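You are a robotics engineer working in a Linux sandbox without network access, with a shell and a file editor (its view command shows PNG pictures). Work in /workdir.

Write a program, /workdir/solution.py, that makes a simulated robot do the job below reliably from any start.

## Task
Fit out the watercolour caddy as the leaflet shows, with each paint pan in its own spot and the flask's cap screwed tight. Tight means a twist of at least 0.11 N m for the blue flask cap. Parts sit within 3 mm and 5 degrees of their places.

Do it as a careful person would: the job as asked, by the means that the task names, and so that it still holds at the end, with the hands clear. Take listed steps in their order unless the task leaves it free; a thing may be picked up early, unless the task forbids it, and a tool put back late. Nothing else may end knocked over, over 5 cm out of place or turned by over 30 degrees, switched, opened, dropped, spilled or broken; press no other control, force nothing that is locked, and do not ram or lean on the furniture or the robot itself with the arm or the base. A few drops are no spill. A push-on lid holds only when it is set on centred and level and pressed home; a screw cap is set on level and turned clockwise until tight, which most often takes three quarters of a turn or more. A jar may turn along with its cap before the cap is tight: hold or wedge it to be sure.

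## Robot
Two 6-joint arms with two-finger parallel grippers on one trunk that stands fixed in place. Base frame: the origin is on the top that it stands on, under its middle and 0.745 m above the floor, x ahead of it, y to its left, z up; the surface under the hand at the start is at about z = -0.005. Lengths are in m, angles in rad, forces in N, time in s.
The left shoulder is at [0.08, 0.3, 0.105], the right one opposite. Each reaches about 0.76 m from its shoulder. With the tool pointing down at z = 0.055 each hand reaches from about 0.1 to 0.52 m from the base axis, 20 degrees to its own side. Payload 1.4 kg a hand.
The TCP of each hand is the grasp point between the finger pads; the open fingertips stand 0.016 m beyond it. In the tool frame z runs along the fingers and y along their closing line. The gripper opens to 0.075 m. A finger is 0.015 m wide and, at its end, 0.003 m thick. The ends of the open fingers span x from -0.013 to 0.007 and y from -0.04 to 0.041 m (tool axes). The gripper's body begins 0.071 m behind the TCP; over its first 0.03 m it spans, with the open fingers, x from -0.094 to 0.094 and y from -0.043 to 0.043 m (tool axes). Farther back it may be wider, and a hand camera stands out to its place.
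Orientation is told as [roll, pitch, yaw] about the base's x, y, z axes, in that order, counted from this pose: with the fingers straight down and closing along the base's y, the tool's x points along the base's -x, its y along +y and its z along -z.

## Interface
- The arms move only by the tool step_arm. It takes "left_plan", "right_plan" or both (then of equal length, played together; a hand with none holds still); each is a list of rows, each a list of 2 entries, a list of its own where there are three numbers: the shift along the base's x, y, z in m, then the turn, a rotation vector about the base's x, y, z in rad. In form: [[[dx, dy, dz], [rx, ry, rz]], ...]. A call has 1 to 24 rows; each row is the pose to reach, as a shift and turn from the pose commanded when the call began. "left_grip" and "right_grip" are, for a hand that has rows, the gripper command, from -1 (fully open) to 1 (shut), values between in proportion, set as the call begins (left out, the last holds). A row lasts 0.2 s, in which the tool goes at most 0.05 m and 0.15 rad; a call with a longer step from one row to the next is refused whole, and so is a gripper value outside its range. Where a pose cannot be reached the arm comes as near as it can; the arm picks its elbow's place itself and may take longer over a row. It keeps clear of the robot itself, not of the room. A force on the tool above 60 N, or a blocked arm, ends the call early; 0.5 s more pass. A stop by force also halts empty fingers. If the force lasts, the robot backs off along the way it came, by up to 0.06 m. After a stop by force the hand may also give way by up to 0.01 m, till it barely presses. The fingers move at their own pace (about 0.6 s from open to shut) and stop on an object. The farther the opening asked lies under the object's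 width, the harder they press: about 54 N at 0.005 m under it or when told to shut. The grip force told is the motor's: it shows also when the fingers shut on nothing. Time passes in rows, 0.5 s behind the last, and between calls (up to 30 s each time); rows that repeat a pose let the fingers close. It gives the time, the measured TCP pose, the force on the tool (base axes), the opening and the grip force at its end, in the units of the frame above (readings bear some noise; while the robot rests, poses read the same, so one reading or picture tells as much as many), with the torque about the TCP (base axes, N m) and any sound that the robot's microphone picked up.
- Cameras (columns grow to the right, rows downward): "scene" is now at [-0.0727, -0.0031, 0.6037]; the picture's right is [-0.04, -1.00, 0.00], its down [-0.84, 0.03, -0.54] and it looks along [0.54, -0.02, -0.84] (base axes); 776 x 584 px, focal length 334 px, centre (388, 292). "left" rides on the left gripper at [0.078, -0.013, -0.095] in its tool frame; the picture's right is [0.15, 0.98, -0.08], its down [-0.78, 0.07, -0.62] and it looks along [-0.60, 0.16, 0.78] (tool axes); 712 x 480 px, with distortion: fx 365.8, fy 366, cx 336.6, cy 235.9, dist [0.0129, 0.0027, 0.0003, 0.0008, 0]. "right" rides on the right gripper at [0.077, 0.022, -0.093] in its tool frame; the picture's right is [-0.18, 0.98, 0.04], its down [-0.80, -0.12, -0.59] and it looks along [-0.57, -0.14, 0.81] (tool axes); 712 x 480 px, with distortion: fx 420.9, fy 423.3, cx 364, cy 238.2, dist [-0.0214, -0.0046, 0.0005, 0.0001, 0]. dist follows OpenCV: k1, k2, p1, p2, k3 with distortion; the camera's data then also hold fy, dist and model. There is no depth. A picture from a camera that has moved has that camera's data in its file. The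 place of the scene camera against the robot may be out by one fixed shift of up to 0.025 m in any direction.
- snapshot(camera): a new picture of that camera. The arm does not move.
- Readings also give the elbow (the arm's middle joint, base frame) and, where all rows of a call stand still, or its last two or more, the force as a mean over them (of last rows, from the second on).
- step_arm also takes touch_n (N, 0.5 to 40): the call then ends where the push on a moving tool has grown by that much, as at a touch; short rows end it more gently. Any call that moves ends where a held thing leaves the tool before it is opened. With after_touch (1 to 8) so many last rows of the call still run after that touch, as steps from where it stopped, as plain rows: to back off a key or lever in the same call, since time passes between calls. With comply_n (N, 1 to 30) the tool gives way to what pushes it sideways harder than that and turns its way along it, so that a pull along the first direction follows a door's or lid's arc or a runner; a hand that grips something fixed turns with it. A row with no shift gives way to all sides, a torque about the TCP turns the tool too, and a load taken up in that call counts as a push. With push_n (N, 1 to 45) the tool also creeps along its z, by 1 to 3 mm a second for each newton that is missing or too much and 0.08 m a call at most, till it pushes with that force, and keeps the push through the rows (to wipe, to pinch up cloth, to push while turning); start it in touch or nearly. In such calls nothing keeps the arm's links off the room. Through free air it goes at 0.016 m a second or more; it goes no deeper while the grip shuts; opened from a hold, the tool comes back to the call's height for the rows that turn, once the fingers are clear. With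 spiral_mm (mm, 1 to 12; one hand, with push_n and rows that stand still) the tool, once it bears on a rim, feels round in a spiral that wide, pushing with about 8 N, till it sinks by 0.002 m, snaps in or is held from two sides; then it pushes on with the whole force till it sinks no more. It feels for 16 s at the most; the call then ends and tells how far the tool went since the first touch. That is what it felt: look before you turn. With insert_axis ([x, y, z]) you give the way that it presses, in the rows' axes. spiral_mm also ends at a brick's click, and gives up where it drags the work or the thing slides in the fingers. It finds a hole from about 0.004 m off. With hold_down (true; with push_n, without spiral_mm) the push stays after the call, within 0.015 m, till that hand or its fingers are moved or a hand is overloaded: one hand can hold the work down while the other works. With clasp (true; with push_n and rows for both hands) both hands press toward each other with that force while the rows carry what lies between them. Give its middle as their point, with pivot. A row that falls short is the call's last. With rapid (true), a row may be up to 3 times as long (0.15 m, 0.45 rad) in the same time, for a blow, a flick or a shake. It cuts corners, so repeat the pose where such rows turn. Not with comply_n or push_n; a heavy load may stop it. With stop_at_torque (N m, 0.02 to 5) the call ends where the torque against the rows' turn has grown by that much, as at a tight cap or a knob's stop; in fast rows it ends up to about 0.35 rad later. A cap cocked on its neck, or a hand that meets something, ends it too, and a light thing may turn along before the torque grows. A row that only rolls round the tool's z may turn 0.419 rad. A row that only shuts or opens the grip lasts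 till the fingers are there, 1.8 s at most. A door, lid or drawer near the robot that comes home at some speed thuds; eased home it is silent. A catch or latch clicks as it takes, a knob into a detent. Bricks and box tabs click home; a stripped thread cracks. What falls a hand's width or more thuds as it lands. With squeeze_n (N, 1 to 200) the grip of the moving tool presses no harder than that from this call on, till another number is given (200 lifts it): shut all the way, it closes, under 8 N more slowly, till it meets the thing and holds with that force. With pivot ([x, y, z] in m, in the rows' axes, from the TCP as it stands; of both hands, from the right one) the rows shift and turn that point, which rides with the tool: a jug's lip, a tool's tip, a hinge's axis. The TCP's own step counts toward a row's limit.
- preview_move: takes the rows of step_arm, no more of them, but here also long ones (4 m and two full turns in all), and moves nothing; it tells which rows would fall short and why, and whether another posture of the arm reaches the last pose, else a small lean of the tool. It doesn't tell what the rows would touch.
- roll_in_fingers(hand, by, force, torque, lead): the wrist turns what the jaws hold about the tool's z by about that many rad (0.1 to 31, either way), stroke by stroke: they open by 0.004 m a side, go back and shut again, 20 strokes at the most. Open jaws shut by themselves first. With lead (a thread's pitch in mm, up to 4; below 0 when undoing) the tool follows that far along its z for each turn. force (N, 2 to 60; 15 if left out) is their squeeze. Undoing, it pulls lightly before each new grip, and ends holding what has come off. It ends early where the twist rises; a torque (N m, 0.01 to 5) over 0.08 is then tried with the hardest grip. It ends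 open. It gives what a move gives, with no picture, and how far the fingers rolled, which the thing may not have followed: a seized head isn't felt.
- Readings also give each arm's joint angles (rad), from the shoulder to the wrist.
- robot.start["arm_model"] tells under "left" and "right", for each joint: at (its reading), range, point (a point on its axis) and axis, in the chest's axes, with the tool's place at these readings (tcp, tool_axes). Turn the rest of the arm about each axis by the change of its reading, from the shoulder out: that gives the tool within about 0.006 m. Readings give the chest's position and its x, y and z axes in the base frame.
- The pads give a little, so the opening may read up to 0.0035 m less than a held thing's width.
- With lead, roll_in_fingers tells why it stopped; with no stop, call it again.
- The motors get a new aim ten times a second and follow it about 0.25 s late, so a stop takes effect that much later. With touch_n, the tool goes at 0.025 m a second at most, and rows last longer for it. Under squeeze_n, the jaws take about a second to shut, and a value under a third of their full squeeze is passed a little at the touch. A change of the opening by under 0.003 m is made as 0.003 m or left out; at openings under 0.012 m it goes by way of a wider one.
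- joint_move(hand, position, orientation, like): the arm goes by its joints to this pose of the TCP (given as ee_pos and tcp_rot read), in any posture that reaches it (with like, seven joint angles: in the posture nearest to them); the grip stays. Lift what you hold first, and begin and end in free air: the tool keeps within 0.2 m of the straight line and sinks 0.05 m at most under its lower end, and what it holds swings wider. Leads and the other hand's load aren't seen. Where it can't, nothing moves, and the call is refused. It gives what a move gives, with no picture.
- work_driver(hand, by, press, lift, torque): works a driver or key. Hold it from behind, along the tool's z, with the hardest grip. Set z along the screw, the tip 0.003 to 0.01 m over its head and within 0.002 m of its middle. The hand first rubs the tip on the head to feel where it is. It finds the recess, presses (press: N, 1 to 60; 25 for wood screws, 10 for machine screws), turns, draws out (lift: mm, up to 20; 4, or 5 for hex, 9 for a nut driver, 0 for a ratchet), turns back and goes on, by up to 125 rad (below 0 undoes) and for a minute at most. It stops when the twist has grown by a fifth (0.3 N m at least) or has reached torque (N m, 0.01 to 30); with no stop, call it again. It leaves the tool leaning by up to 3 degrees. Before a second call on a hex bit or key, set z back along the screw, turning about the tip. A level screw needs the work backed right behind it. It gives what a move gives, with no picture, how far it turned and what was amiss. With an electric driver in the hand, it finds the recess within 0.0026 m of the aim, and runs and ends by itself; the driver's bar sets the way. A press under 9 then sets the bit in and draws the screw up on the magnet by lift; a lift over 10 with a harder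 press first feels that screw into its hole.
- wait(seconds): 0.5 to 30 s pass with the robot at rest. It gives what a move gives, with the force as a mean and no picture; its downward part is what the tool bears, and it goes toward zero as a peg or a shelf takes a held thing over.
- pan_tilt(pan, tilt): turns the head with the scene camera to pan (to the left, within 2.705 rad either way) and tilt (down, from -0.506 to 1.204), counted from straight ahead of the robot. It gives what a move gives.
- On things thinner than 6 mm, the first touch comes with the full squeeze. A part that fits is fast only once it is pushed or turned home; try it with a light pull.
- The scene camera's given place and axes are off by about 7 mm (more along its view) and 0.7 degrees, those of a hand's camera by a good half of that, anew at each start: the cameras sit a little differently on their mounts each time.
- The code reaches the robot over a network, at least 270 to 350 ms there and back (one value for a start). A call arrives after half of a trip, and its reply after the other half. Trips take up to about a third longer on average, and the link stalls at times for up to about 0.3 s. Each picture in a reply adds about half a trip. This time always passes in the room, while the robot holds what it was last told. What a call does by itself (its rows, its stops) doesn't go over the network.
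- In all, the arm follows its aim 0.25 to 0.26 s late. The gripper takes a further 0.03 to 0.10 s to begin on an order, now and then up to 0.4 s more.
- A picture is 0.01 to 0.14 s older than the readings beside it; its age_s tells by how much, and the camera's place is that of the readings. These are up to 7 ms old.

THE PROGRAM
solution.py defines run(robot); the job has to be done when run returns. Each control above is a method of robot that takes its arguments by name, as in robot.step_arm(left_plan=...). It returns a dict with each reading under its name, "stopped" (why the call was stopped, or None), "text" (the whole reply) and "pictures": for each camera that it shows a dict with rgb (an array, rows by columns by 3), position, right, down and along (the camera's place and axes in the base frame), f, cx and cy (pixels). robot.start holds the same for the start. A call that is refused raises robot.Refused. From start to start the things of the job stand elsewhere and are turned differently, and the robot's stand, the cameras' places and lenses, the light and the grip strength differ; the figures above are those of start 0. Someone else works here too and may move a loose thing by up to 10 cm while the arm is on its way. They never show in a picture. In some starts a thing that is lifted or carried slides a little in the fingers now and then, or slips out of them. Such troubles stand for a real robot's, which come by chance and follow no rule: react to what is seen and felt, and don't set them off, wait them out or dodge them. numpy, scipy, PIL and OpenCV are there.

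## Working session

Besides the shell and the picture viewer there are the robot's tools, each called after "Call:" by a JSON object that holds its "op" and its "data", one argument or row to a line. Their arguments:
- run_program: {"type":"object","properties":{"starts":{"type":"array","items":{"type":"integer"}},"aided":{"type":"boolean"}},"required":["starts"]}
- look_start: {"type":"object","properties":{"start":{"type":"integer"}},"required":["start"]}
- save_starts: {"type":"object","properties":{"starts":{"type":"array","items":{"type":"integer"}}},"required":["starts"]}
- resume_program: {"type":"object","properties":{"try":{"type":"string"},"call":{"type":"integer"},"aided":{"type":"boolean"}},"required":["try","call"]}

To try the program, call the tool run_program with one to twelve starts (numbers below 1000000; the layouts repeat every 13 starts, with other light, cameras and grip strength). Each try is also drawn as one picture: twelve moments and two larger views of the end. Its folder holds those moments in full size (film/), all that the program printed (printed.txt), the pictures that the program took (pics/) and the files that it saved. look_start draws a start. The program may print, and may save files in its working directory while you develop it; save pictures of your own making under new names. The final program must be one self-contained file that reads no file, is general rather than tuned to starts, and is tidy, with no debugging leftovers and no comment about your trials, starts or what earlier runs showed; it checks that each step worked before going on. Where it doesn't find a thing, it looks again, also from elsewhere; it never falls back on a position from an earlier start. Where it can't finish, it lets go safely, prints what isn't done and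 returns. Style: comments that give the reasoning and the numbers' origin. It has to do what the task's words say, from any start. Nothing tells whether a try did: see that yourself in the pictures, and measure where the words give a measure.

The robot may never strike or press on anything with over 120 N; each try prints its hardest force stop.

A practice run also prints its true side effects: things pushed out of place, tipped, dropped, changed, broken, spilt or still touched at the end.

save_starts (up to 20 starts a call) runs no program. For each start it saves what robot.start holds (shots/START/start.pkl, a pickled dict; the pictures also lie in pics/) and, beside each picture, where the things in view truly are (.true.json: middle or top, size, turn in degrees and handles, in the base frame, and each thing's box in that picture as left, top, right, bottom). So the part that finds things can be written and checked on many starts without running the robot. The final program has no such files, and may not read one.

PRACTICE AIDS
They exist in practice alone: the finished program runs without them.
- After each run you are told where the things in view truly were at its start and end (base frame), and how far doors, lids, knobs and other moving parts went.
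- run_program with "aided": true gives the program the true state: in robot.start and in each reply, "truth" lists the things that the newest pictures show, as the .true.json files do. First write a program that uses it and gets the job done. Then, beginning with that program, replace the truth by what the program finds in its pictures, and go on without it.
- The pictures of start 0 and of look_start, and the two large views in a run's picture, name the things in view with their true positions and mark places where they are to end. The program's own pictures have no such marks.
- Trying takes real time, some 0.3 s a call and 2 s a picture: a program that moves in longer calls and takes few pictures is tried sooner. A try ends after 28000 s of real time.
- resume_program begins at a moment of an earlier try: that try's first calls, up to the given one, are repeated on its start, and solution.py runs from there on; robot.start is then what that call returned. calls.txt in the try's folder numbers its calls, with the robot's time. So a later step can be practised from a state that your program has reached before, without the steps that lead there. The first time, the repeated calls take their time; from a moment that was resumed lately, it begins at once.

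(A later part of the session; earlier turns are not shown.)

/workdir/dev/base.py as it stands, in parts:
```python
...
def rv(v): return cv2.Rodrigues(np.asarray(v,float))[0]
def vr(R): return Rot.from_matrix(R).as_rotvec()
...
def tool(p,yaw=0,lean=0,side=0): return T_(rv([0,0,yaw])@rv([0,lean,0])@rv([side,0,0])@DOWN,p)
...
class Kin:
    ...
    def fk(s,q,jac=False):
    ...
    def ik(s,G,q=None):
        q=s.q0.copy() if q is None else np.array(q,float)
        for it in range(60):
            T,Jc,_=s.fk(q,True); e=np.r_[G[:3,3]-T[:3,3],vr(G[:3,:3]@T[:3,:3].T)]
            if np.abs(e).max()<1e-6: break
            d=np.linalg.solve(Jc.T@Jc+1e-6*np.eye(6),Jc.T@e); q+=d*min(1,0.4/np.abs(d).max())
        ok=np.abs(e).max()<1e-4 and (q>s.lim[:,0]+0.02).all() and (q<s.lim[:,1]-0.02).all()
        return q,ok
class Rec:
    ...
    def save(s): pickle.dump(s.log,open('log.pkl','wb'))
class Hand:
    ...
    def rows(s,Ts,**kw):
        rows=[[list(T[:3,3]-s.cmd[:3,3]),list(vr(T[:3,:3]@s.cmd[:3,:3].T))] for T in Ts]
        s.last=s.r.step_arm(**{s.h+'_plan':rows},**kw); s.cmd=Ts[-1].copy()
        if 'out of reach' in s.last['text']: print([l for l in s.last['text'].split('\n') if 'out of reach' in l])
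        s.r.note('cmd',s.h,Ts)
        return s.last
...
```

```bash
cd /workdir; head -50 runs/004_start3/printed.txt | cut -c1-150; ls -la --time-style=full-iso runs/004_start3 runs/004_start4 | grep -E "log.pkl|solution|printed"
```

```text
go 3.2 [0.2984 0.2005 0.0895] [-1.6  0.5 -0.5 -0.1  1.3  0.9] [ -7.8  13.2 -11.8  17.4 -13.2   7.1] [1.1, -0.8, 0.3]
wait 5.2 [0.2983 0.2005 0.0894] [-1.7  0.5 -0.6  0.   1.3  0.9] [ -6.7  14.  -11.9  17.8 -11.6   8.2] [1.2, -0.2, -0.2]
ax0 1 6.3 [0.2988 0.2006 0.0893] [-2.7  0.6 -0.7 -0.1  1.3  0.7] [ -5.9   9.3  -6.9  16.4 -13.2   7. ] [0.6, -0.2, 0.2]
ax0 1 7.3 [0.2989 0.2006 0.0892] [-4.1  0.6 -0.8 -0.1  1.3  0.6] [ -3.2   4.6  -1.5  15.8 -13.1   7.7] [0.1, -0.8, 0.0]
ax0 1 8.4 [0.2992 0.2009 0.0891] [-5.3  0.9 -0.9 -0.1  1.3  0.6] [ -2.    0.2   3.6  15.1 -13.1   8.9] [-1.0, -0.9, -0.7]
ax0 1 9.4 [0.3004 0.2008 0.089 ] [-5.6  0.8 -1.  -0.2  1.1  0.5] [ -0.6  -4.8   9.   10.4 -12.4   8.3] [0.2, 0.2, 0.3]
ax0 1 10.4 [0.301  0.2012 0.0889] [-6.5  1.2 -1.1 -0.2  1.1  0.5] [ -0.2  -8.6  13.4   9.7 -12.4   7.7] [-0.4, 0.3, -1.1]
ax0 1 11.6 [0.3026 0.2004 0.0885] [-6.4  0.4 -1.5 -0.2  1.1  0.3] [  2.2  -6.8  13.1   8.2 -12.3   8.1] [-1.7, 0.4, -1.1]
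ax0 -1 12.7 [0.3024 0.2002 0.0886] [-5.1  0.2 -1.4 -0.2  1.1  0.3] [  0.6  -2.2   7.8   9.  -12.4   6.5] [-0.6, 1.1, 0.2]
ax0 -1 13.9 [0.3024 0.2002 0.0887] [-3.6  0.2 -1.3 -0.2  1.1  0.3] [ -2.    2.6   2.2   9.8 -12.4   3.9] [1.2, 0.2, 0.6]
ax0 -1 15.2 [0.3023 0.199  0.0888] [-2.2 -1.  -1.2 -0.2  1.1  0.1] [ -0.5   8.8  -4.9  10.6 -12.4   1.4] [0.9, 0.0, 0.3]
ax0 -1 16.2 [0.3022 0.199  0.089 ] [-0.8 -1.  -1.  -0.2  1.1  0.1] [ -2.9  13.3 -10.4  11.7 -12.4  -1.1] [0.5, -0.6, 0.6]
ax0 -1 17.4 [0.3014 0.1993 0.0886] [-0.1 -0.7 -1.4 -0.2  1.2  0.1] [ -5.8  16.7 -12.4  11.9 -13.5  -3.9] [1.5, 0.2, 1.4]
ax0 -1 18.4 [0.2996 0.2    0.0886] [-0.4  0.  -1.4 -0.2  1.2  0.1] [ -7.3  14.3  -9.7  11.6 -13.5  -6.4] [0.9, -0.3, -0.2]
ax0 -1 19.5 [0.2986 0.2006 0.0892] [ 0.1  0.6 -0.8 -0.2  1.1  0.1] [ -9.4  12.9 -10.6  12.3 -12.4  -8.5] [0.5, 0.3, -0.5]
ax0 -1 20.6 [0.2974 0.1996 0.0888] [ 0.4 -0.4 -1.2 -0.2  1.2 -0.1] [ -7.4  17.2 -13.5  12.4 -13.5  -8.6] [0.0, 0.1, 0.2]
ax0 -1 21.7 [0.2962 0.1992 0.0887] [ 0.7 -0.8 -1.3 -0.2  1.2 -0.1] [ -6.8  19.  -14.8  12.  -13.6  -8. ] [0.9, -0.8, 1.2]
ax0 -1 22.8 [0.2951 0.1996 0.0894] [ 1.1 -0.4 -0.6 -0.2  1.1 -0.1] [ -8.2  17.6 -16.1  13.  -12.5  -9.3] [0.7, 0.1, -0.8]
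ax0 1 24.0 [0.2958 0.1995 0.0891] [ 0.3 -0.5 -0.9 -0.2  1.  -0.1] [ -6.5  14.1 -11.5  10.5 -12.7  -7.6] [0.6, -0.1, 0.3]
ax0 1 25.1 [0.2959 0.2004 0.0893] [-1.1  0.4 -0.7 -0.2  1.1  0.1] [ -6.7   9.3  -7.1  12.3 -12.5  -5.8] [-0.9, 0.0, 0.1]
ax0 1 26.2 [0.2964 0.2003 0.0892] [-2.1  0.3 -0.8 -0.2  1.   0.1] [ -4.4   4.3  -1.7   9.7 -12.1  -3.5] [-0.4, 0.1, 0.0]
ax0 1 27.2 [0.2964 0.2002 0.0891] [-3.6  0.2 -0.9 -0.2  1.   0.1] [ -1.4  -0.3   3.6   9.1 -12.1  -0.5] [0.4, 0.2, -0.3]
ax1 1 28.4 [0.2964 0.2006 0.0892] [-3.6 -0.9 -0.8 -0.3  1.   0.2] [  1.    2.2   0.4  10.  -13.5   3.9] [1.1, -0.6, 0.1]
ax1 1 29.5 [0.2968 0.2013 0.0892] [-3.2 -1.7 -0.8 -0.3  1.   0.3] [  2.5   5.2  -2.9  10.2 -13.5   7.4] [0.2, -0.7, -0.2]
ax1 1 30.7 [0.2974 0.2028 0.0891] [-2.6 -1.7 -0.9 -0.3  0.9  0.3] [  2.1   5.8  -3.    8.2 -12.3   7. ] [0.9, 0.5, 0.0]
ax1 1 31.9 [0.2977 0.2036 0.0893] [-2.3 -2.4 -0.7 -0.3  1.   0.3] [  3.1   9.4  -7.6  10.9 -13.4   8. ] [0.6, -0.1, 0.2]
ax1 1 33.0 [0.2985 0.2051 0.0892] [-1.5 -2.4 -0.8 -0.3  0.9  0.3] [  2.4  10.6  -8.5   8.9 -12.2   7.3] [0.0, -0.2, 0.5]
ax1 1 34.0 [0.2994 0.2065 0.0891] [-0.6 -2.5 -0.9 -0.3  1.   0.3] [  0.8  14.7 -12.3   9.6 -12.7   6.7] [0.1, -1.2, -0.1]
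ax1 -1 35.1 [0.2993 0.2061 0.0891] [-0.7 -1.4 -0.9 -0.2  1.   0.2] [ -2.2  13.4 -10.8  10.8 -12.4   1.7] [0.7, -0.6, 0.7]
ax1 -1 36.3 [0.2987 0.2054 0.0893] [-1.3 -0.6 -0.7 -0.2  1.   0.2] [ -3.5   9.7  -7.7  11.4 -12.5  -0.6] [0.6, -0.2, 0.6]
ax1 -1 37.4 [0.2986 0.205  0.0892] [-1.4  0.5 -0.8 -0.2  1.   0.1] [ -6.2   6.3  -3.8  10.  -11.9  -5.3] [-0.1, 1.0, -0.6]
ax1 -1 38.5 [0.2981 0.2037 0.0892] [-1.9  0.7 -0.8 -0.2  1.  -0.1] [ -5.8   4.   -1.4   9.9 -11.9  -6.9] [-0.8, 0.8, -0.1]
ax1 -1 39.6 [0.2973 0.2023 0.089 ] [-2.7  0.8 -1.  -0.2  1.  -0.1] [ -4.7   1.3   2.2   8.9 -12.   -5.8] [0.3, 0.5, -1.0]
ax1 -1 40.7 [0.2974 0.2023 0.089 ] [-2.6  2.3 -1.  -0.2  1.  -0.1] [ -9.4  -1.2   4.9   8.7 -12.  -10.5] [0.0, 0.3, -0.6]
ax1 -1 41.8 [0.298  0.2006 0.0903] [-2.   2.1  0.3 -0.5  0.8 -0.1] [-10.8  -4.1   2.    9.8 -13.7 -11.9] [-1.3, 0.8, -0.7]
ax1 -1 42.8 [0.2972 0.1984 0.0903] [-2.8  1.4  0.3 -0.4  0.7 -0.1] [ -6.5  -6.9   5.    7.8 -12.6  -7.6] [-2.1, 0.2, -1.0]
ax1 -1 43.9 [0.2969 0.1976 0.0898] [-3.1  2.1 -0.2 -0.3  0.8 -0.1] [ -7.7  -6.4   6.8   8.2 -12.1  -8.8] [-0.4, 1.2, -1.0]
ax1 -1 45.0 [0.2975 0.1964 0.0903] [-2.5  2.4  0.3 -0.5  0.8 -0.1] [-10.6  -6.5   4.6   9.4 -13.8 -11.7] [-1.4, 0.9, -0.3]
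ax1 1 46.1 [0.2977 0.1964 0.0902] [-2.3  0.9  0.2 -0.5  0.7 -0.1] [ -6.2  -3.6   1.9   8.4 -13.2  -7.2] [-0.2, 0.3, -0.2]
ax1 1 47.2 [0.2978 0.1967 0.0903] [-2.2 -0.3  0.3 -0.5  0.7 -0.1] [ -2.7  -1.   -1.3   8.9 -13.2  -3.8] [-0.4, -0.3, -1.0]
ax1 1 48.3 [0.2979 0.197  0.0902] [-2.1 -1.5  0.2 -0.4  0.7  0.2] [  0.7   1.5  -3.5   7.8 -12.6   3.6] [-0.6, -0.4, -0.3]
ax1 1 49.4 [0.2986 0.1984 0.0904] [-1.4 -1.6  0.4 -0.4  0.7  0.2] [ -0.3   3.8  -6.8   8.8 -12.6   2.6] [-0.2, -1.2, 0.9]
ax2 1 50.6 [0.2984 0.1984 0.0905] [-1.6 -1.6 -1.  -0.4  0.7  0.2] [  0.1   4.   -1.4   3.2 -12.6   3. ] [0.2, -0.8, -0.3]
ax2 1 51.6 [0.2983 0.1985 0.0906] [-1.7 -1.5 -2.4 -0.3  0.8  0.2] [  0.2   6.8   1.6   0.2 -12.1   3.2] [-0.2, 0.5, 0.1]
ax2 1 52.8 [0.2978 0.1986 0.0907] [-2.2 -1.4 -3.8 -0.4  0.9  0.2] [  0.2   7.2   6.8  -3.8 -13.2   3.1] [-1.1, 0.6, -0.5]
ax2 1 53.9 [0.299  0.1983 0.0923] [-1.  -1.7 -3.7 -0.4  0.7  0.2] [ -0.7   7.5   5.8  -7.4 -12.6   2.2] [0.1, 0.4, -0.2]
ax2 1 54.9 [0.2986 0.1983 0.0939] [-1.4 -1.7 -3.6 -0.4  0.8  0.2] [ -0.2   8.1   4.9  -4.9 -12.9   2.7] [-0.8, -0.2, -1.2]
ax2 1 56.0 [0.2984 0.1986 0.095 ] [-1.6 -1.4 -4.  -0.4  0.9  0.2] [ -1.4   8.5   6.1  -4.9 -14.1   1.5] [-0.4, -0.1, 0.0]
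ax2 -1 57.1 [0.2989 0.1981 0.095 ] [-1.1 -1.9 -2.5 -0.4  0.7  0.1] [  0.2   6.7   1.8  -2.6 -12.6   2.1] [0.5, -0.7, -0.1]
ax2 -1 58.2 [0.299  0.1977 0.0949] [-1.  -2.3 -1.1 -0.4  0.7  0.1] [  1.2   7.1  -4.3   3.  -12.6   3.1] [0.1, 0.3, 0.3]
-rw-r--r-- 1 agent agent 1998116 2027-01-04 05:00:52.752353761 +0000 log.pkl
-rw-r--r-- 1 agent agent    8969 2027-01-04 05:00:52.740353761 +0000 printed.txt
-rw-r--r-- 1 agent agent    4739 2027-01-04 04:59:09.156227857 +0000 solution.py
-rw-r--r-- 1 agent agent 2002570 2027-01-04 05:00:50.792353690 +0000 log.pkl
-rw-r--r-- 1 agent agent    8693 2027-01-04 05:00:50.784353689 +0000 printed.txt
-rw-r--r-- 1 agent agent    4739 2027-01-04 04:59:08.672734986 +0000 solution.py
```

```bash
cd /workdir; cat > dev/e2.py <<'EOF'
def run(robot):
    R=Rec(robot); HL=Hand(R,'left'); HR=Hand(R,'right')
    def q_of(H): return H.k.ik(H.cmd,np.array(H.last[H.h+'_joint angles'])[J])[0]
    def jgo(H,G,**kw):
        q0=q_of(H); q1,ok=H.k.ik(G,q0)
        if not ok: return False
        for n in range(2,80):
            Ts=[H.k.fk(q0+(q1-q0)*i/n) for i in range(n+1)]
            if all(np.linalg.norm(a[:3,3]-b[:3,3])<0.045 and np.linalg.norm(vr(a[:3,:3]@b[:3,:3].T))<0.14 for a,b in zip(Ts,Ts[1:])): break
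        Ts=Ts[1:]
        for i in range(0,len(Ts),24): H.rows(Ts[i:i+24],**kw)
        return True
    tr=robot.start['truth']; tr=tr['things'] if isinstance(tr,dict) else tr
    cad=[t for t in tr if 'caddy' in t['name']][0]; c=np.array(cad['centre']); a=np.radians(cad['yaw']+90)
    jgo(HL,tool([0.12,0.55,0.13],1.2)); jgo(HR,tool([0.12,-0.55,0.13],-1.2))
    R.pan_tilt(pan=float(np.arctan2(c[1]-0.14,0.4)),tilt=1.0)
    R.snapshot(camera='scene')
    rng=np.random.default_rng(1)
    Rz=rv([0,0,a])
    def P(x,y,z): return np.r_[(c+Rz@np.array([x,y,0]))[:2],z]
    for x,y,z,yaw in [(0.0,-0.5,0.13,0),(0.1,-0.48,0.13,0),(0.02,-0.32,0.13,0),(0.12,-0.33,0.13,0),(0.05,-0.4,0.12,0.8),(0.05,-0.25,0.12,1.3),(0.1,-0.45,0.12,-0.8),(0.0,-0.3,0.11,-0.5)]:
        for lean in [0,-0.1,-0.2,-0.3]:
            if jgo(HR,tool(P(x,y,z),yaw+a,lean)): R.snapshot(camera='right'); break
    jgo(HR,tool([0.12,-0.55,0.13],-1.2))
    for x,y,z,yaw in [(0.0,0.22,0.13,0),(0.12,0.22,0.13,0),(0.2,0.2,0.11,0),(0.18,0.0,0.11,0)]:
        for lean in [0,-0.1,-0.2,-0.3]:
            if jgo(HL,tool(P(x,y,z),yaw+a,lean)): R.snapshot(camera='left'); break
    n=0; yaws=np.r_[np.linspace(0.8,-2.2,16),np.linspace(-2.0,0.5,14)]
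    while n<len(yaws):
        yaw=yaws[n]
        look=P(rng.uniform(-.07,.06),rng.uniform(-.1,.1),0)
        p=look+0.03*np.array([np.cos(yaw),np.sin(yaw),0]); p[2]=rng.uniform(0.085,0.14)
        if jgo(HL,tool(p,yaw,rng.uniform(-.15,.35),rng.uniform(-.2,.2)),left_grip=float(rng.choice([-1,-0.4,0.1,0.6,1]))):
            R.snapshot(camera='left'); n+=1
    R.save(); print('done')
EOF
cat dev/base.py dev/e2.py > solution.py
```

```text
(no output)
```

Call:
{"op": "run_program", "data": {
  "starts": [13,14,16,19,23,25],
  "aided": true
}}

```text
start 13: the program ran to its end; ended at 105 s after 89 calls; force stops 0; side effects: none; picture: runs/005_start13/film.png
truly, at the start (base frame, m): walnut watercolour caddy middle [0.305, 0.12, 0.024], turned -97.0 degrees; black pan rack middle [0.453, 0.102, 0.015], turned 83.0 degrees; black pan rack middle [0.409, -0.26, 0.015], turned 83.0 degrees; yellow paint pan middle [0.245, -0.165, 0.015], turned -11.0 degrees; orange paint pan middle [0.41, 0.376, 0.015], turned 71.0 degrees; red paint pan middle [0.336, 0.383, 0.015], turned 143.0 degrees; pink paint pan middle [0.347, -0.268, 0.015], turned -104.0 degrees; purple paint pan middle [0.299, -0.222, 0.015], turned 65.0 degrees; blue paint pan middle [0.289, 0.304, 0.015], turned -61.0 degrees; teal paint pan middle [0.355, 0.334, 0.015], turned 69.0 degrees; green paint pan middle [0.301, -0.181, 0.015], turned -101.0 degrees; beige paint pan middle [0.284, 0.4, 0.015], turned -34.0 degrees; brown paint pan middle [0.407, 0.331, 0.015], turned -109.0 degrees; grey paint pan middle [0.245, -0.22, 0.015], turned -29.0 degrees; black paint pan middle [0.365, -0.184, 0.015], turned 65.0 degrees; square water flask middle [0.337, -0.334, 0.04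], turned -154.0 degrees
truly, at the end (base frame, m): walnut watercolour caddy middle [0.305, 0.12, 0.024], turned -97.0 degrees; black pan rack middle [0.453, 0.102, 0.015], turned 83.0 degrees; black pan rack middle [0.409, -0.26, 0.015], turned 83.0 degrees; yellow paint pan middle [0.245, -0.165, 0.015], turned -11.0 degrees; orange paint pan middle [0.41, 0.376, 0.015], turned 71.0 degrees; red paint pan middle [0.336, 0.383, 0.015], turned 143.0 degrees; pink paint pan middle [0.347, -0.268, 0.015], turned -104.0 degrees; purple paint pan middle [0.299, -0.222, 0.015], turned 65.0 degrees; blue paint pan middle [0.289, 0.304, 0.015], turned -61.0 degrees; teal paint pan middle [0.355, 0.334, 0.015], turned 69.0 degrees; green paint pan middle [0.301, -0.181, 0.015], turned -101.0 degrees; beige paint pan middle [0.284, 0.4, 0.015], turned -34.0 degrees; brown paint pan middle [0.407, 0.331, 0.015], turned -109.0 degrees; grey paint pan middle [0.245, -0.22, 0.015], turned -29.0 degrees; black paint pan middle [0.365, -0.184, 0.015], turned 65.0 degrees; square water flask middle [0.337, -0.334, 0.04], turned -154.0 degrees
done

start 14: the program ran to its end; ended at 100 s after 85 calls; force stops 0; side effects: none; picture: runs/005_start14/film.png
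truly, at the start (base frame, m): walnut watercolour caddy middle [0.313, 0.084, 0.018], turned -107.0 degrees; black pan rack middle [0.454, 0.068, 0.01], turned 79.0 degrees; black pan rack middle [0.373, -0.273, 0.01], turned 81.0 degrees; yellow paint pan middle [0.309, -0.237, 0.01], turned 47.0 degrees; orange paint pan middle [0.432, 0.253, 0.01], turned 138.0 degrees; red paint pan middle [0.458, 0.331, 0.01], turned 141.0 degrees; pink paint pan middle [0.338, -0.196, 0.01], turned 82.0 degrees; purple paint pan middle [0.319, 0.356, 0.01], turned 56.0 degrees; blue paint pan middle [0.36, 0.262, 0.01], turned -84.0 degrees; teal paint pan middle [0.291, 0.309, 0.01], turned -168.0 degrees; green paint pan middle [0.223, -0.218, 0.01], turned 78.0 degrees; beige paint pan middle [0.261, -0.25, 0.01], turned -158.0 degrees; brown paint pan middle [0.229, -0.16, 0.01], turned 87.0 degrees; grey paint pan middle [0.357, 0.339, 0.01], turned 147.0 degrees; black paint pan middle [0.286, -0.172, 0.01], turned -152.0 degrees; square water flask middle [0.289, -0.306, 0.033], turned 79.0 degrees
truly, at the end (base frame, m): walnut watercolour caddy middle [0.313, 0.084, 0.018], turned -107.0 degrees; black pan rack middle [0.454, 0.068, 0.01], turned 79.0 degrees; black pan rack middle [0.373, -0.273, 0.01], turned 81.0 degrees; yellow paint pan middle [0.309, -0.237, 0.01], turned 47.0 degrees; orange paint pan middle [0.432, 0.253, 0.01], turned 138.0 degrees; red paint pan middle [0.458, 0.331, 0.01], turned 141.0 degrees; pink paint pan middle [0.338, -0.196, 0.01], turned 82.0 degrees; purple paint pan middle [0.319, 0.356, 0.01], turned 56.0 degrees; blue paint pan middle [0.36, 0.262, 0.01], turned -84.0 degrees; teal paint pan middle [0.291, 0.309, 0.01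], turned -168.0 degrees; green paint pan middle [0.223, -0.218, 0.01], turned 78.0 degrees; beige paint pan middle [0.261, -0.25, 0.01], turned -158.0 degrees; brown paint pan middle [0.229, -0.16, 0.01], turned 87.0 degrees; grey paint pan middle [0.357, 0.339, 0.01], turned 147.0 degrees; black paint pan middle [0.286, -0.172, 0.01], turned -152.0 degrees; square water flask middle [0.289, -0.306, 0.033], turned 79.0 degrees
done

start 16: the program ran to its end; ended at 100 s after 89 calls; force stops 0; side effects: none; picture: runs/005_start16/film.png
truly, at the start (base frame, m): walnut watercolour caddy middle [0.253, 0.187, 0.018], turned -84.0 degrees; black pan rack middle [0.398, 0.205, 0.009], turned 92.0 degrees; black pan rack middle [0.427, -0.146, 0.009], turned -90.0 degrees; yellow paint pan middle [0.376, -0.152, 0.009], turned -105.0 degrees; orange paint pan middle [0.369, -0.1, 0.009], turned -97.0 degrees; pink paint pan middle [0.327, -0.141, 0.009], turned 31.0 degrees; purple paint pan middle [0.312, 0.453, 0.009], turned -176.0 degrees; blue paint pan middle [0.265, -0.155, 0.009], turned 44.0 degrees; teal paint pan middle [0.331, 0.362, 0.009], turned -95.0 degrees; beige paint pan middle [0.316, -0.083, 0.009], turned 137.0 degrees; grey paint pan middle [0.271, 0.366, 0.009], turned 78.0 degrees; black paint pan middle [0.255, -0.087, 0.009], turned 81.0 degrees; square water flask middle [0.368, -0.215, 0.033], turned 70.0 degrees; small rinsing cup middle [0.462, -0.28, 0.02], turned 60.0 degrees; twin mixing dish middle [0.26, -0.305, 0.01], turned 21.0 degrees; pink block eraser middle [0.358, -0.291, 0.01], turned -48.0 degrees
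truly, at the end (base frame, m): walnut watercolour caddy middle [0.253, 0.187, 0.018], turned -84.0 degrees; black pan rack middle [0.398, 0.205, 0.009], turned 92.0 degrees; black pan rack middle [0.427, -0.146, 0.009], turned -90.0 degrees; yellow paint pan middle [0.376, -0.152, 0.009], turned -105.0 degrees; orange paint pan middle [0.369, -0.1, 0.009], turned -97.0 degrees; red paint pan middle [0.174, 0.377, 0.009], turned -120.0 degrees; pink paint pan middle [0.327, -0.141, 0.009], turned 31.0 degrees; purple paint pan middle [0.312, 0.453, 0.009], turned -176.0 degrees; blue paint pan middle [0.265, -0.155, 0.009], turned 44.0 degrees; teal paint pan middle [0.331, 0.362, 0.009], turned -95.0 degrees; green paint pan middle [0.259, 0.417, 0.009], turned -17.0 degrees; beige paint pan middle [0.316, -0.083, 0.009], turned 137.0 degrees; brown paint pan middle [0.177, 0.446, 0.009], turned 61.0 degrees; grey paint pan middle [0.271, 0.366, 0.009], turned 78.0 degrees; black paint pan middle [0.255, -0.087, 0.009], turned 81.0 degrees; square water flask middle [0.368, -0.215, 0.033], turned 70.0 degrees
done

start 19: the program ran to its end; ended at 98 s after 89 calls; force stops 0; side effects: none; picture: runs/005_start19/film.png
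truly, at the start (base frame, m): walnut watercolour caddy middle [0.259, 0.251, 0.018], turned -77.0 degrees; black pan rack middle [0.405, 0.296, 0.01], turned 106.0 degrees; black pan rack middle [0.464, -0.057, 0.01], turned 97.0 degrees; yellow paint pan middle [0.407, -0.039, 0.01], turned 66.0 degrees; red paint pan middle [0.253, 0.436, 0.01], turned 131.0 degrees; pink paint pan middle [0.369, -0.081, 0.01], turned 78.0 degrees; purple paint pan middle [0.301, -0.024, 0.01], turned 50.0 degrees; blue paint pan middle [0.284, 0.485, 0.01], turned 174.0 degrees; teal paint pan middle [0.389, 0.004, 0.01], turned -78.0 degrees; green paint pan middle [0.188, 0.44, 0.01], turned -153.0 degrees; beige paint pan middle [0.359, -0.034, 0.01], turned -5.0 degrees; brown paint pan middle [0.312, -0.072, 0.01], turned -75.0 degrees; grey paint pan middle [0.221, 0.474, 0.01], turned 16.0 degrees; black paint pan middle [0.306, 0.435, 0.01], turned -172.0 degrees; square water flask middle [0.431, -0.158, 0.032], turned 16.0 degrees; small rinsing cup middle [0.511, -0.169, 0.02], turned 174.0 degrees
truly, at the end (base frame, m): walnut watercolour caddy middle [0.259, 0.251, 0.018], turned -77.0 degrees; black pan rack middle [0.405, 0.296, 0.01], turned 106.0 degrees; black pan rack middle [0.464, -0.057, 0.01], turned 97.0 degrees; yellow paint pan middle [0.407, -0.039, 0.01], turned 66.0 degrees; orange paint pan middle [0.154, 0.487, 0.01], turned -72.0 degrees; red paint pan middle [0.253, 0.436, 0.01], turned 131.0 degrees; pink paint pan middle [0.369, -0.081, 0.01], turned 78.0 degrees; purple paint pan middle [0.301, -0.024, 0.01], turned 50.0 degrees; blue paint pan middle [0.284, 0.485, 0.01], turned 174.0 degrees; teal paint pan middle [0.389, 0.004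, 0.01], turned -78.0 degrees; green paint pan middle [0.188, 0.44, 0.01], turned -153.0 degrees; beige paint pan middle [0.359, -0.034, 0.01], turned -5.0 degrees; brown paint pan middle [0.312, -0.072, 0.01], turned -75.0 degrees; grey paint pan middle [0.221, 0.474, 0.01], turned 16.0 degrees; black paint pan middle [0.306, 0.435, 0.01], turned -172.0 degrees; square water flask middle [0.431, -0.158, 0.032], turned 16.0 degrees
done

start 23: the program ran to its end; ended at 105 s after 89 calls; force stops 0; side effects: none; picture: runs/005_start23/film.png
truly, at the start (base frame, m): walnut watercolour caddy middle [0.275, 0.174, 0.02], turned -86.0 degrees; black pan rack middle [0.425, 0.176, 0.01], turned 94.0 degrees; black pan rack middle [0.448, -0.163, 0.01], turned -86.0 degrees; yellow paint pan middle [0.206, 0.356, 0.01], turned 58.0 degrees; orange paint pan middle [0.233, 0.408, 0.01], turned 46.0 degrees; red paint pan middle [0.27, -0.098, 0.01], turned -93.0 degrees; pink paint pan middle [0.341, 0.409, 0.01], turned 122.0 degrees; purple paint pan middle [0.288, 0.358, 0.01], turned 70.0 degrees; blue paint pan middle [0.389, -0.169, 0.01], turned 128.0 degrees; teal paint pan middle [0.32, -0.118, 0.01], turned -175.0 degrees; green paint pan middle [0.328, -0.167, 0.01], turned -92.0 degrees; beige paint pan middle [0.375, -0.114, 0.01], turned 69.0 degrees; brown paint pan middle [0.265, -0.155, 0.01], turned -128.0 degrees; grey paint pan middle [0.361, 0.365, 0.01], turned 63.0 degrees; black paint pan middle [0.276, 0.429, 0.01], turned 97.0 degrees; square water flask middle [0.369, -0.253, 0.036], turned 74.0 degrees
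truly, at the end (base frame, m): walnut watercolour caddy middle [0.275, 0.174, 0.02], turned -86.0 degrees; black pan rack middle [0.425, 0.176, 0.01], turned 94.0 degrees; black pan rack middle [0.448, -0.163, 0.01], turned -86.0 degrees; yellow paint pan middle [0.206, 0.356, 0.01], turned 58.0 degrees; red paint pan middle [0.27, -0.098, 0.01], turned -93.0 degrees; pink paint pan middle [0.341, 0.409, 0.01], turned 122.0 degrees; purple paint pan middle [0.288, 0.358, 0.01], turned 70.0 degrees; blue paint pan middle [0.389, -0.169, 0.01], turned 128.0 degrees; teal paint pan middle [0.32, -0.118, 0.01], turned -175.0 degrees; green paint pan middle [0.328, -0.167, 0.01], turned -92.0 degrees; beige paint pan middle [0.375, -0.114, 0.01], turned 69.0 degrees; brown paint pan middle [0.265, -0.155, 0.01], turned -128.0 degrees; grey paint pan middle [0.361, 0.365, 0.01], turned 63.0 degrees; square water flask middle [0.369, -0.253, 0.036], turned 74.0 degrees; small rinsing cup middle [0.461, -0.285, 0.022], turned -55.0 degrees; twin mixing dish middle [0.269, -0.301, 0.011], turned 7.0 degrees
done

start 25: the program ran to its end; ended at 102 s after 89 calls; force stops 0; side effects: none; picture: runs/005_start25/film.png
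truly, at the start (base frame, m): walnut watercolour caddy middle [0.256, 0.143, 0.026], turned -91.0 degrees; black pan rack middle [0.396, 0.165, 0.017], turned 86.0 degrees; black pan rack middle [0.396, -0.24, 0.017], turned 81.0 degrees; orange paint pan middle [0.344, -0.146, 0.017], turned -96.0 degrees; red paint pan middle [0.356, 0.331, 0.017], turned 135.0 degrees; pink paint pan middle [0.294, -0.2, 0.017], turned 172.0 degrees; purple paint pan middle [0.256, 0.406, 0.017], turned -5.0 degrees; blue paint pan middle [0.297, 0.329, 0.017], turned -111.0 degrees; teal paint pan middle [0.336, 0.403, 0.017], turned -104.0 degrees; green paint pan middle [0.236, 0.346, 0.017], turned -143.0 degrees; beige paint pan middle [0.347, -0.194, 0.017], turned -135.0 degrees; brown paint pan middle [0.214, -0.185, 0.017], turned 163.0 degrees; grey paint pan middle [0.277, -0.15, 0.017], turned 48.0 degrees; black paint pan middle [0.223, -0.14, 0.017], turned -54.0 degrees; square water flask middle [0.324, -0.263, 0.041], turned -40.0 degrees; small rinsing cup middle [0.41, -0.358, 0.028], turned 81.0 degrees
truly, at the end (base frame, m): walnut watercolour caddy middle [0.256, 0.143, 0.026], turned -91.0 degrees; black pan rack middle [0.396, 0.165, 0.017], turned 86.0 degrees; black pan rack middle [0.396, -0.24, 0.017], turned 81.0 degrees; yellow paint pan middle [0.204, 0.403, 0.017], turned 99.0 degrees; orange paint pan middle [0.344, -0.146, 0.017], turned -96.0 degrees; red paint pan middle [0.356, 0.331, 0.017], turned 135.0 degrees; pink paint pan middle [0.294, -0.2, 0.017], turned 172.0 degrees; purple paint pan middle [0.256, 0.406, 0.017], turned -5.0 degrees; blue paint pan middle [0.297, 0.329, 0.017], turned -111.0 degrees; teal paint pan middle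 [0.336, 0.403, 0.017], turned -104.0 degrees; green paint pan middle [0.236, 0.346, 0.017], turned -143.0 degrees; beige paint pan middle [0.347, -0.194, 0.017], turned -135.0 degrees; brown paint pan middle [0.214, -0.185, 0.017], turned 163.0 degrees; grey paint pan middle [0.277, -0.15, 0.017], turned 48.0 degrees; black paint pan middle [0.223, -0.14, 0.017], turned -54.0 degrees; square water flask middle [0.324, -0.263, 0.041], turned -40.0 degrees
done
```

```bash
cd /workdir; ls -la --time-style=full-iso runs/005_*/ | grep -E "log.pkl|solution" | awk '{print $7,$9}'; cat > dev/mont.py <<'EOF'
import sys,cv2,numpy as np,glob
def mont(files,out,cols=3,fx=0.9,flip=True):
    ims=[]
    for f in files:
        im=cv2.imread(f) if isinstance(f,str) else f
        if flip and not (isinstance(f,str) and 'scene' in f): im=im[::-1,::-1]
        im=cv2.resize(im,(int(712*fx),int(480*fx)),interpolation=cv2.INTER_AREA if fx<1 else cv2.INTER_CUBIC)
        if isinstance(f,str): cv2.putText(im,f.split('/')[-1][:-4],(5,20),0,0.6,(0,255,255),2)
        ims.append(im)
    while len(ims)%cols: ims.append(ims[0]*0)
    cv2.imwrite(out,np.vstack([np.hstack(ims[i:i+cols]) for i in range(0,len(ims),cols)]),[1,90])
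if __name__=='__main__':
    fs=sorted(glob.glob(sys.argv[1]+'/pics/*.png'))
    mont(eval('fs['+sys.argv[2]+']'),'v/a.jpg',int(sys.argv[3]) if len(sys.argv)>3 else 3,float(sys.argv[4]) if len(sys.argv)>4 else 0.9)
EOF
python3 dev/mont.py runs/005_start23 3:15 3 0.85
```

```text
05:20:40.080397157 log.pkl
05:18:29.997466146 solution.py
05:20:17.996396350 log.pkl
05:18:16.029756288 solution.py
05:20:47.528397429 log.pkl
05:18:42.843942540 solution.py
05:20:19.980396422 log.pkl
05:18:14.173132389 solution.py
05:20:38.788397110 log.pkl
05:18:29.238840021 solution.py
05:21:04.276398041 log.pkl
05:18:59.773039561 solution.py
```

View /workdir/v/a.jpg

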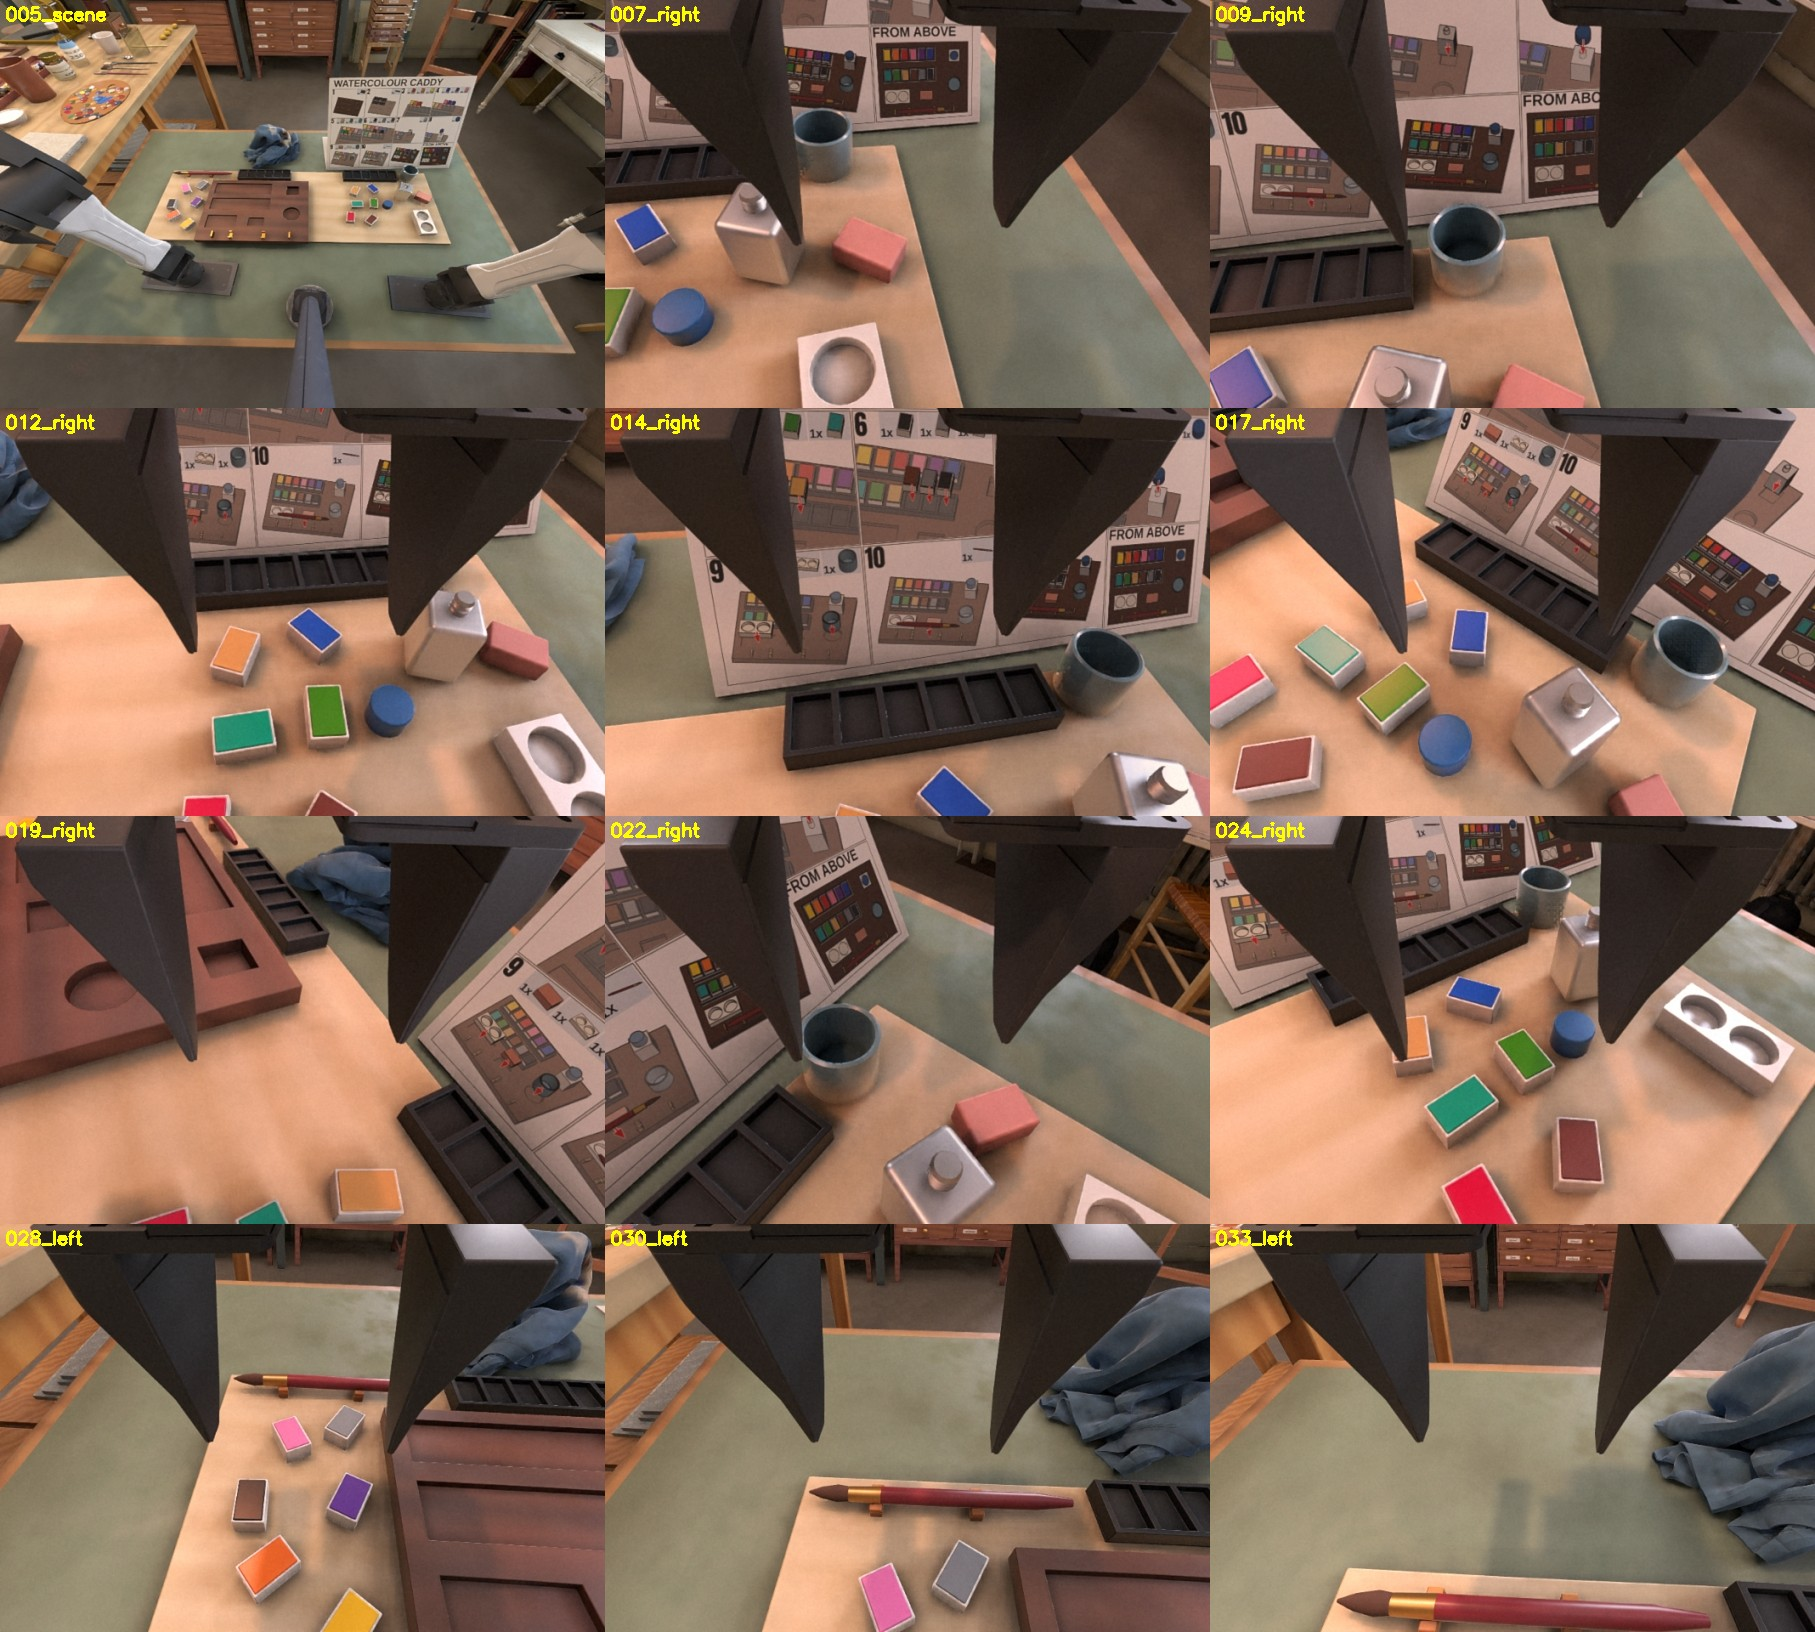

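```bash
cd /workdir; python3 dev/mont.py runs/005_start23 16:40:2 3 0.85; python3 -c "
import cv2
im=cv2.imread('runs/005_start23/pics/005_scene.png')[225:365,190:660]
cv2.imwrite('v/b.jpg',cv2.resize(im,None,fx=4,fy=4,interpolation=cv2.INTER_CUBIC))"
```

```text
(no output)
```

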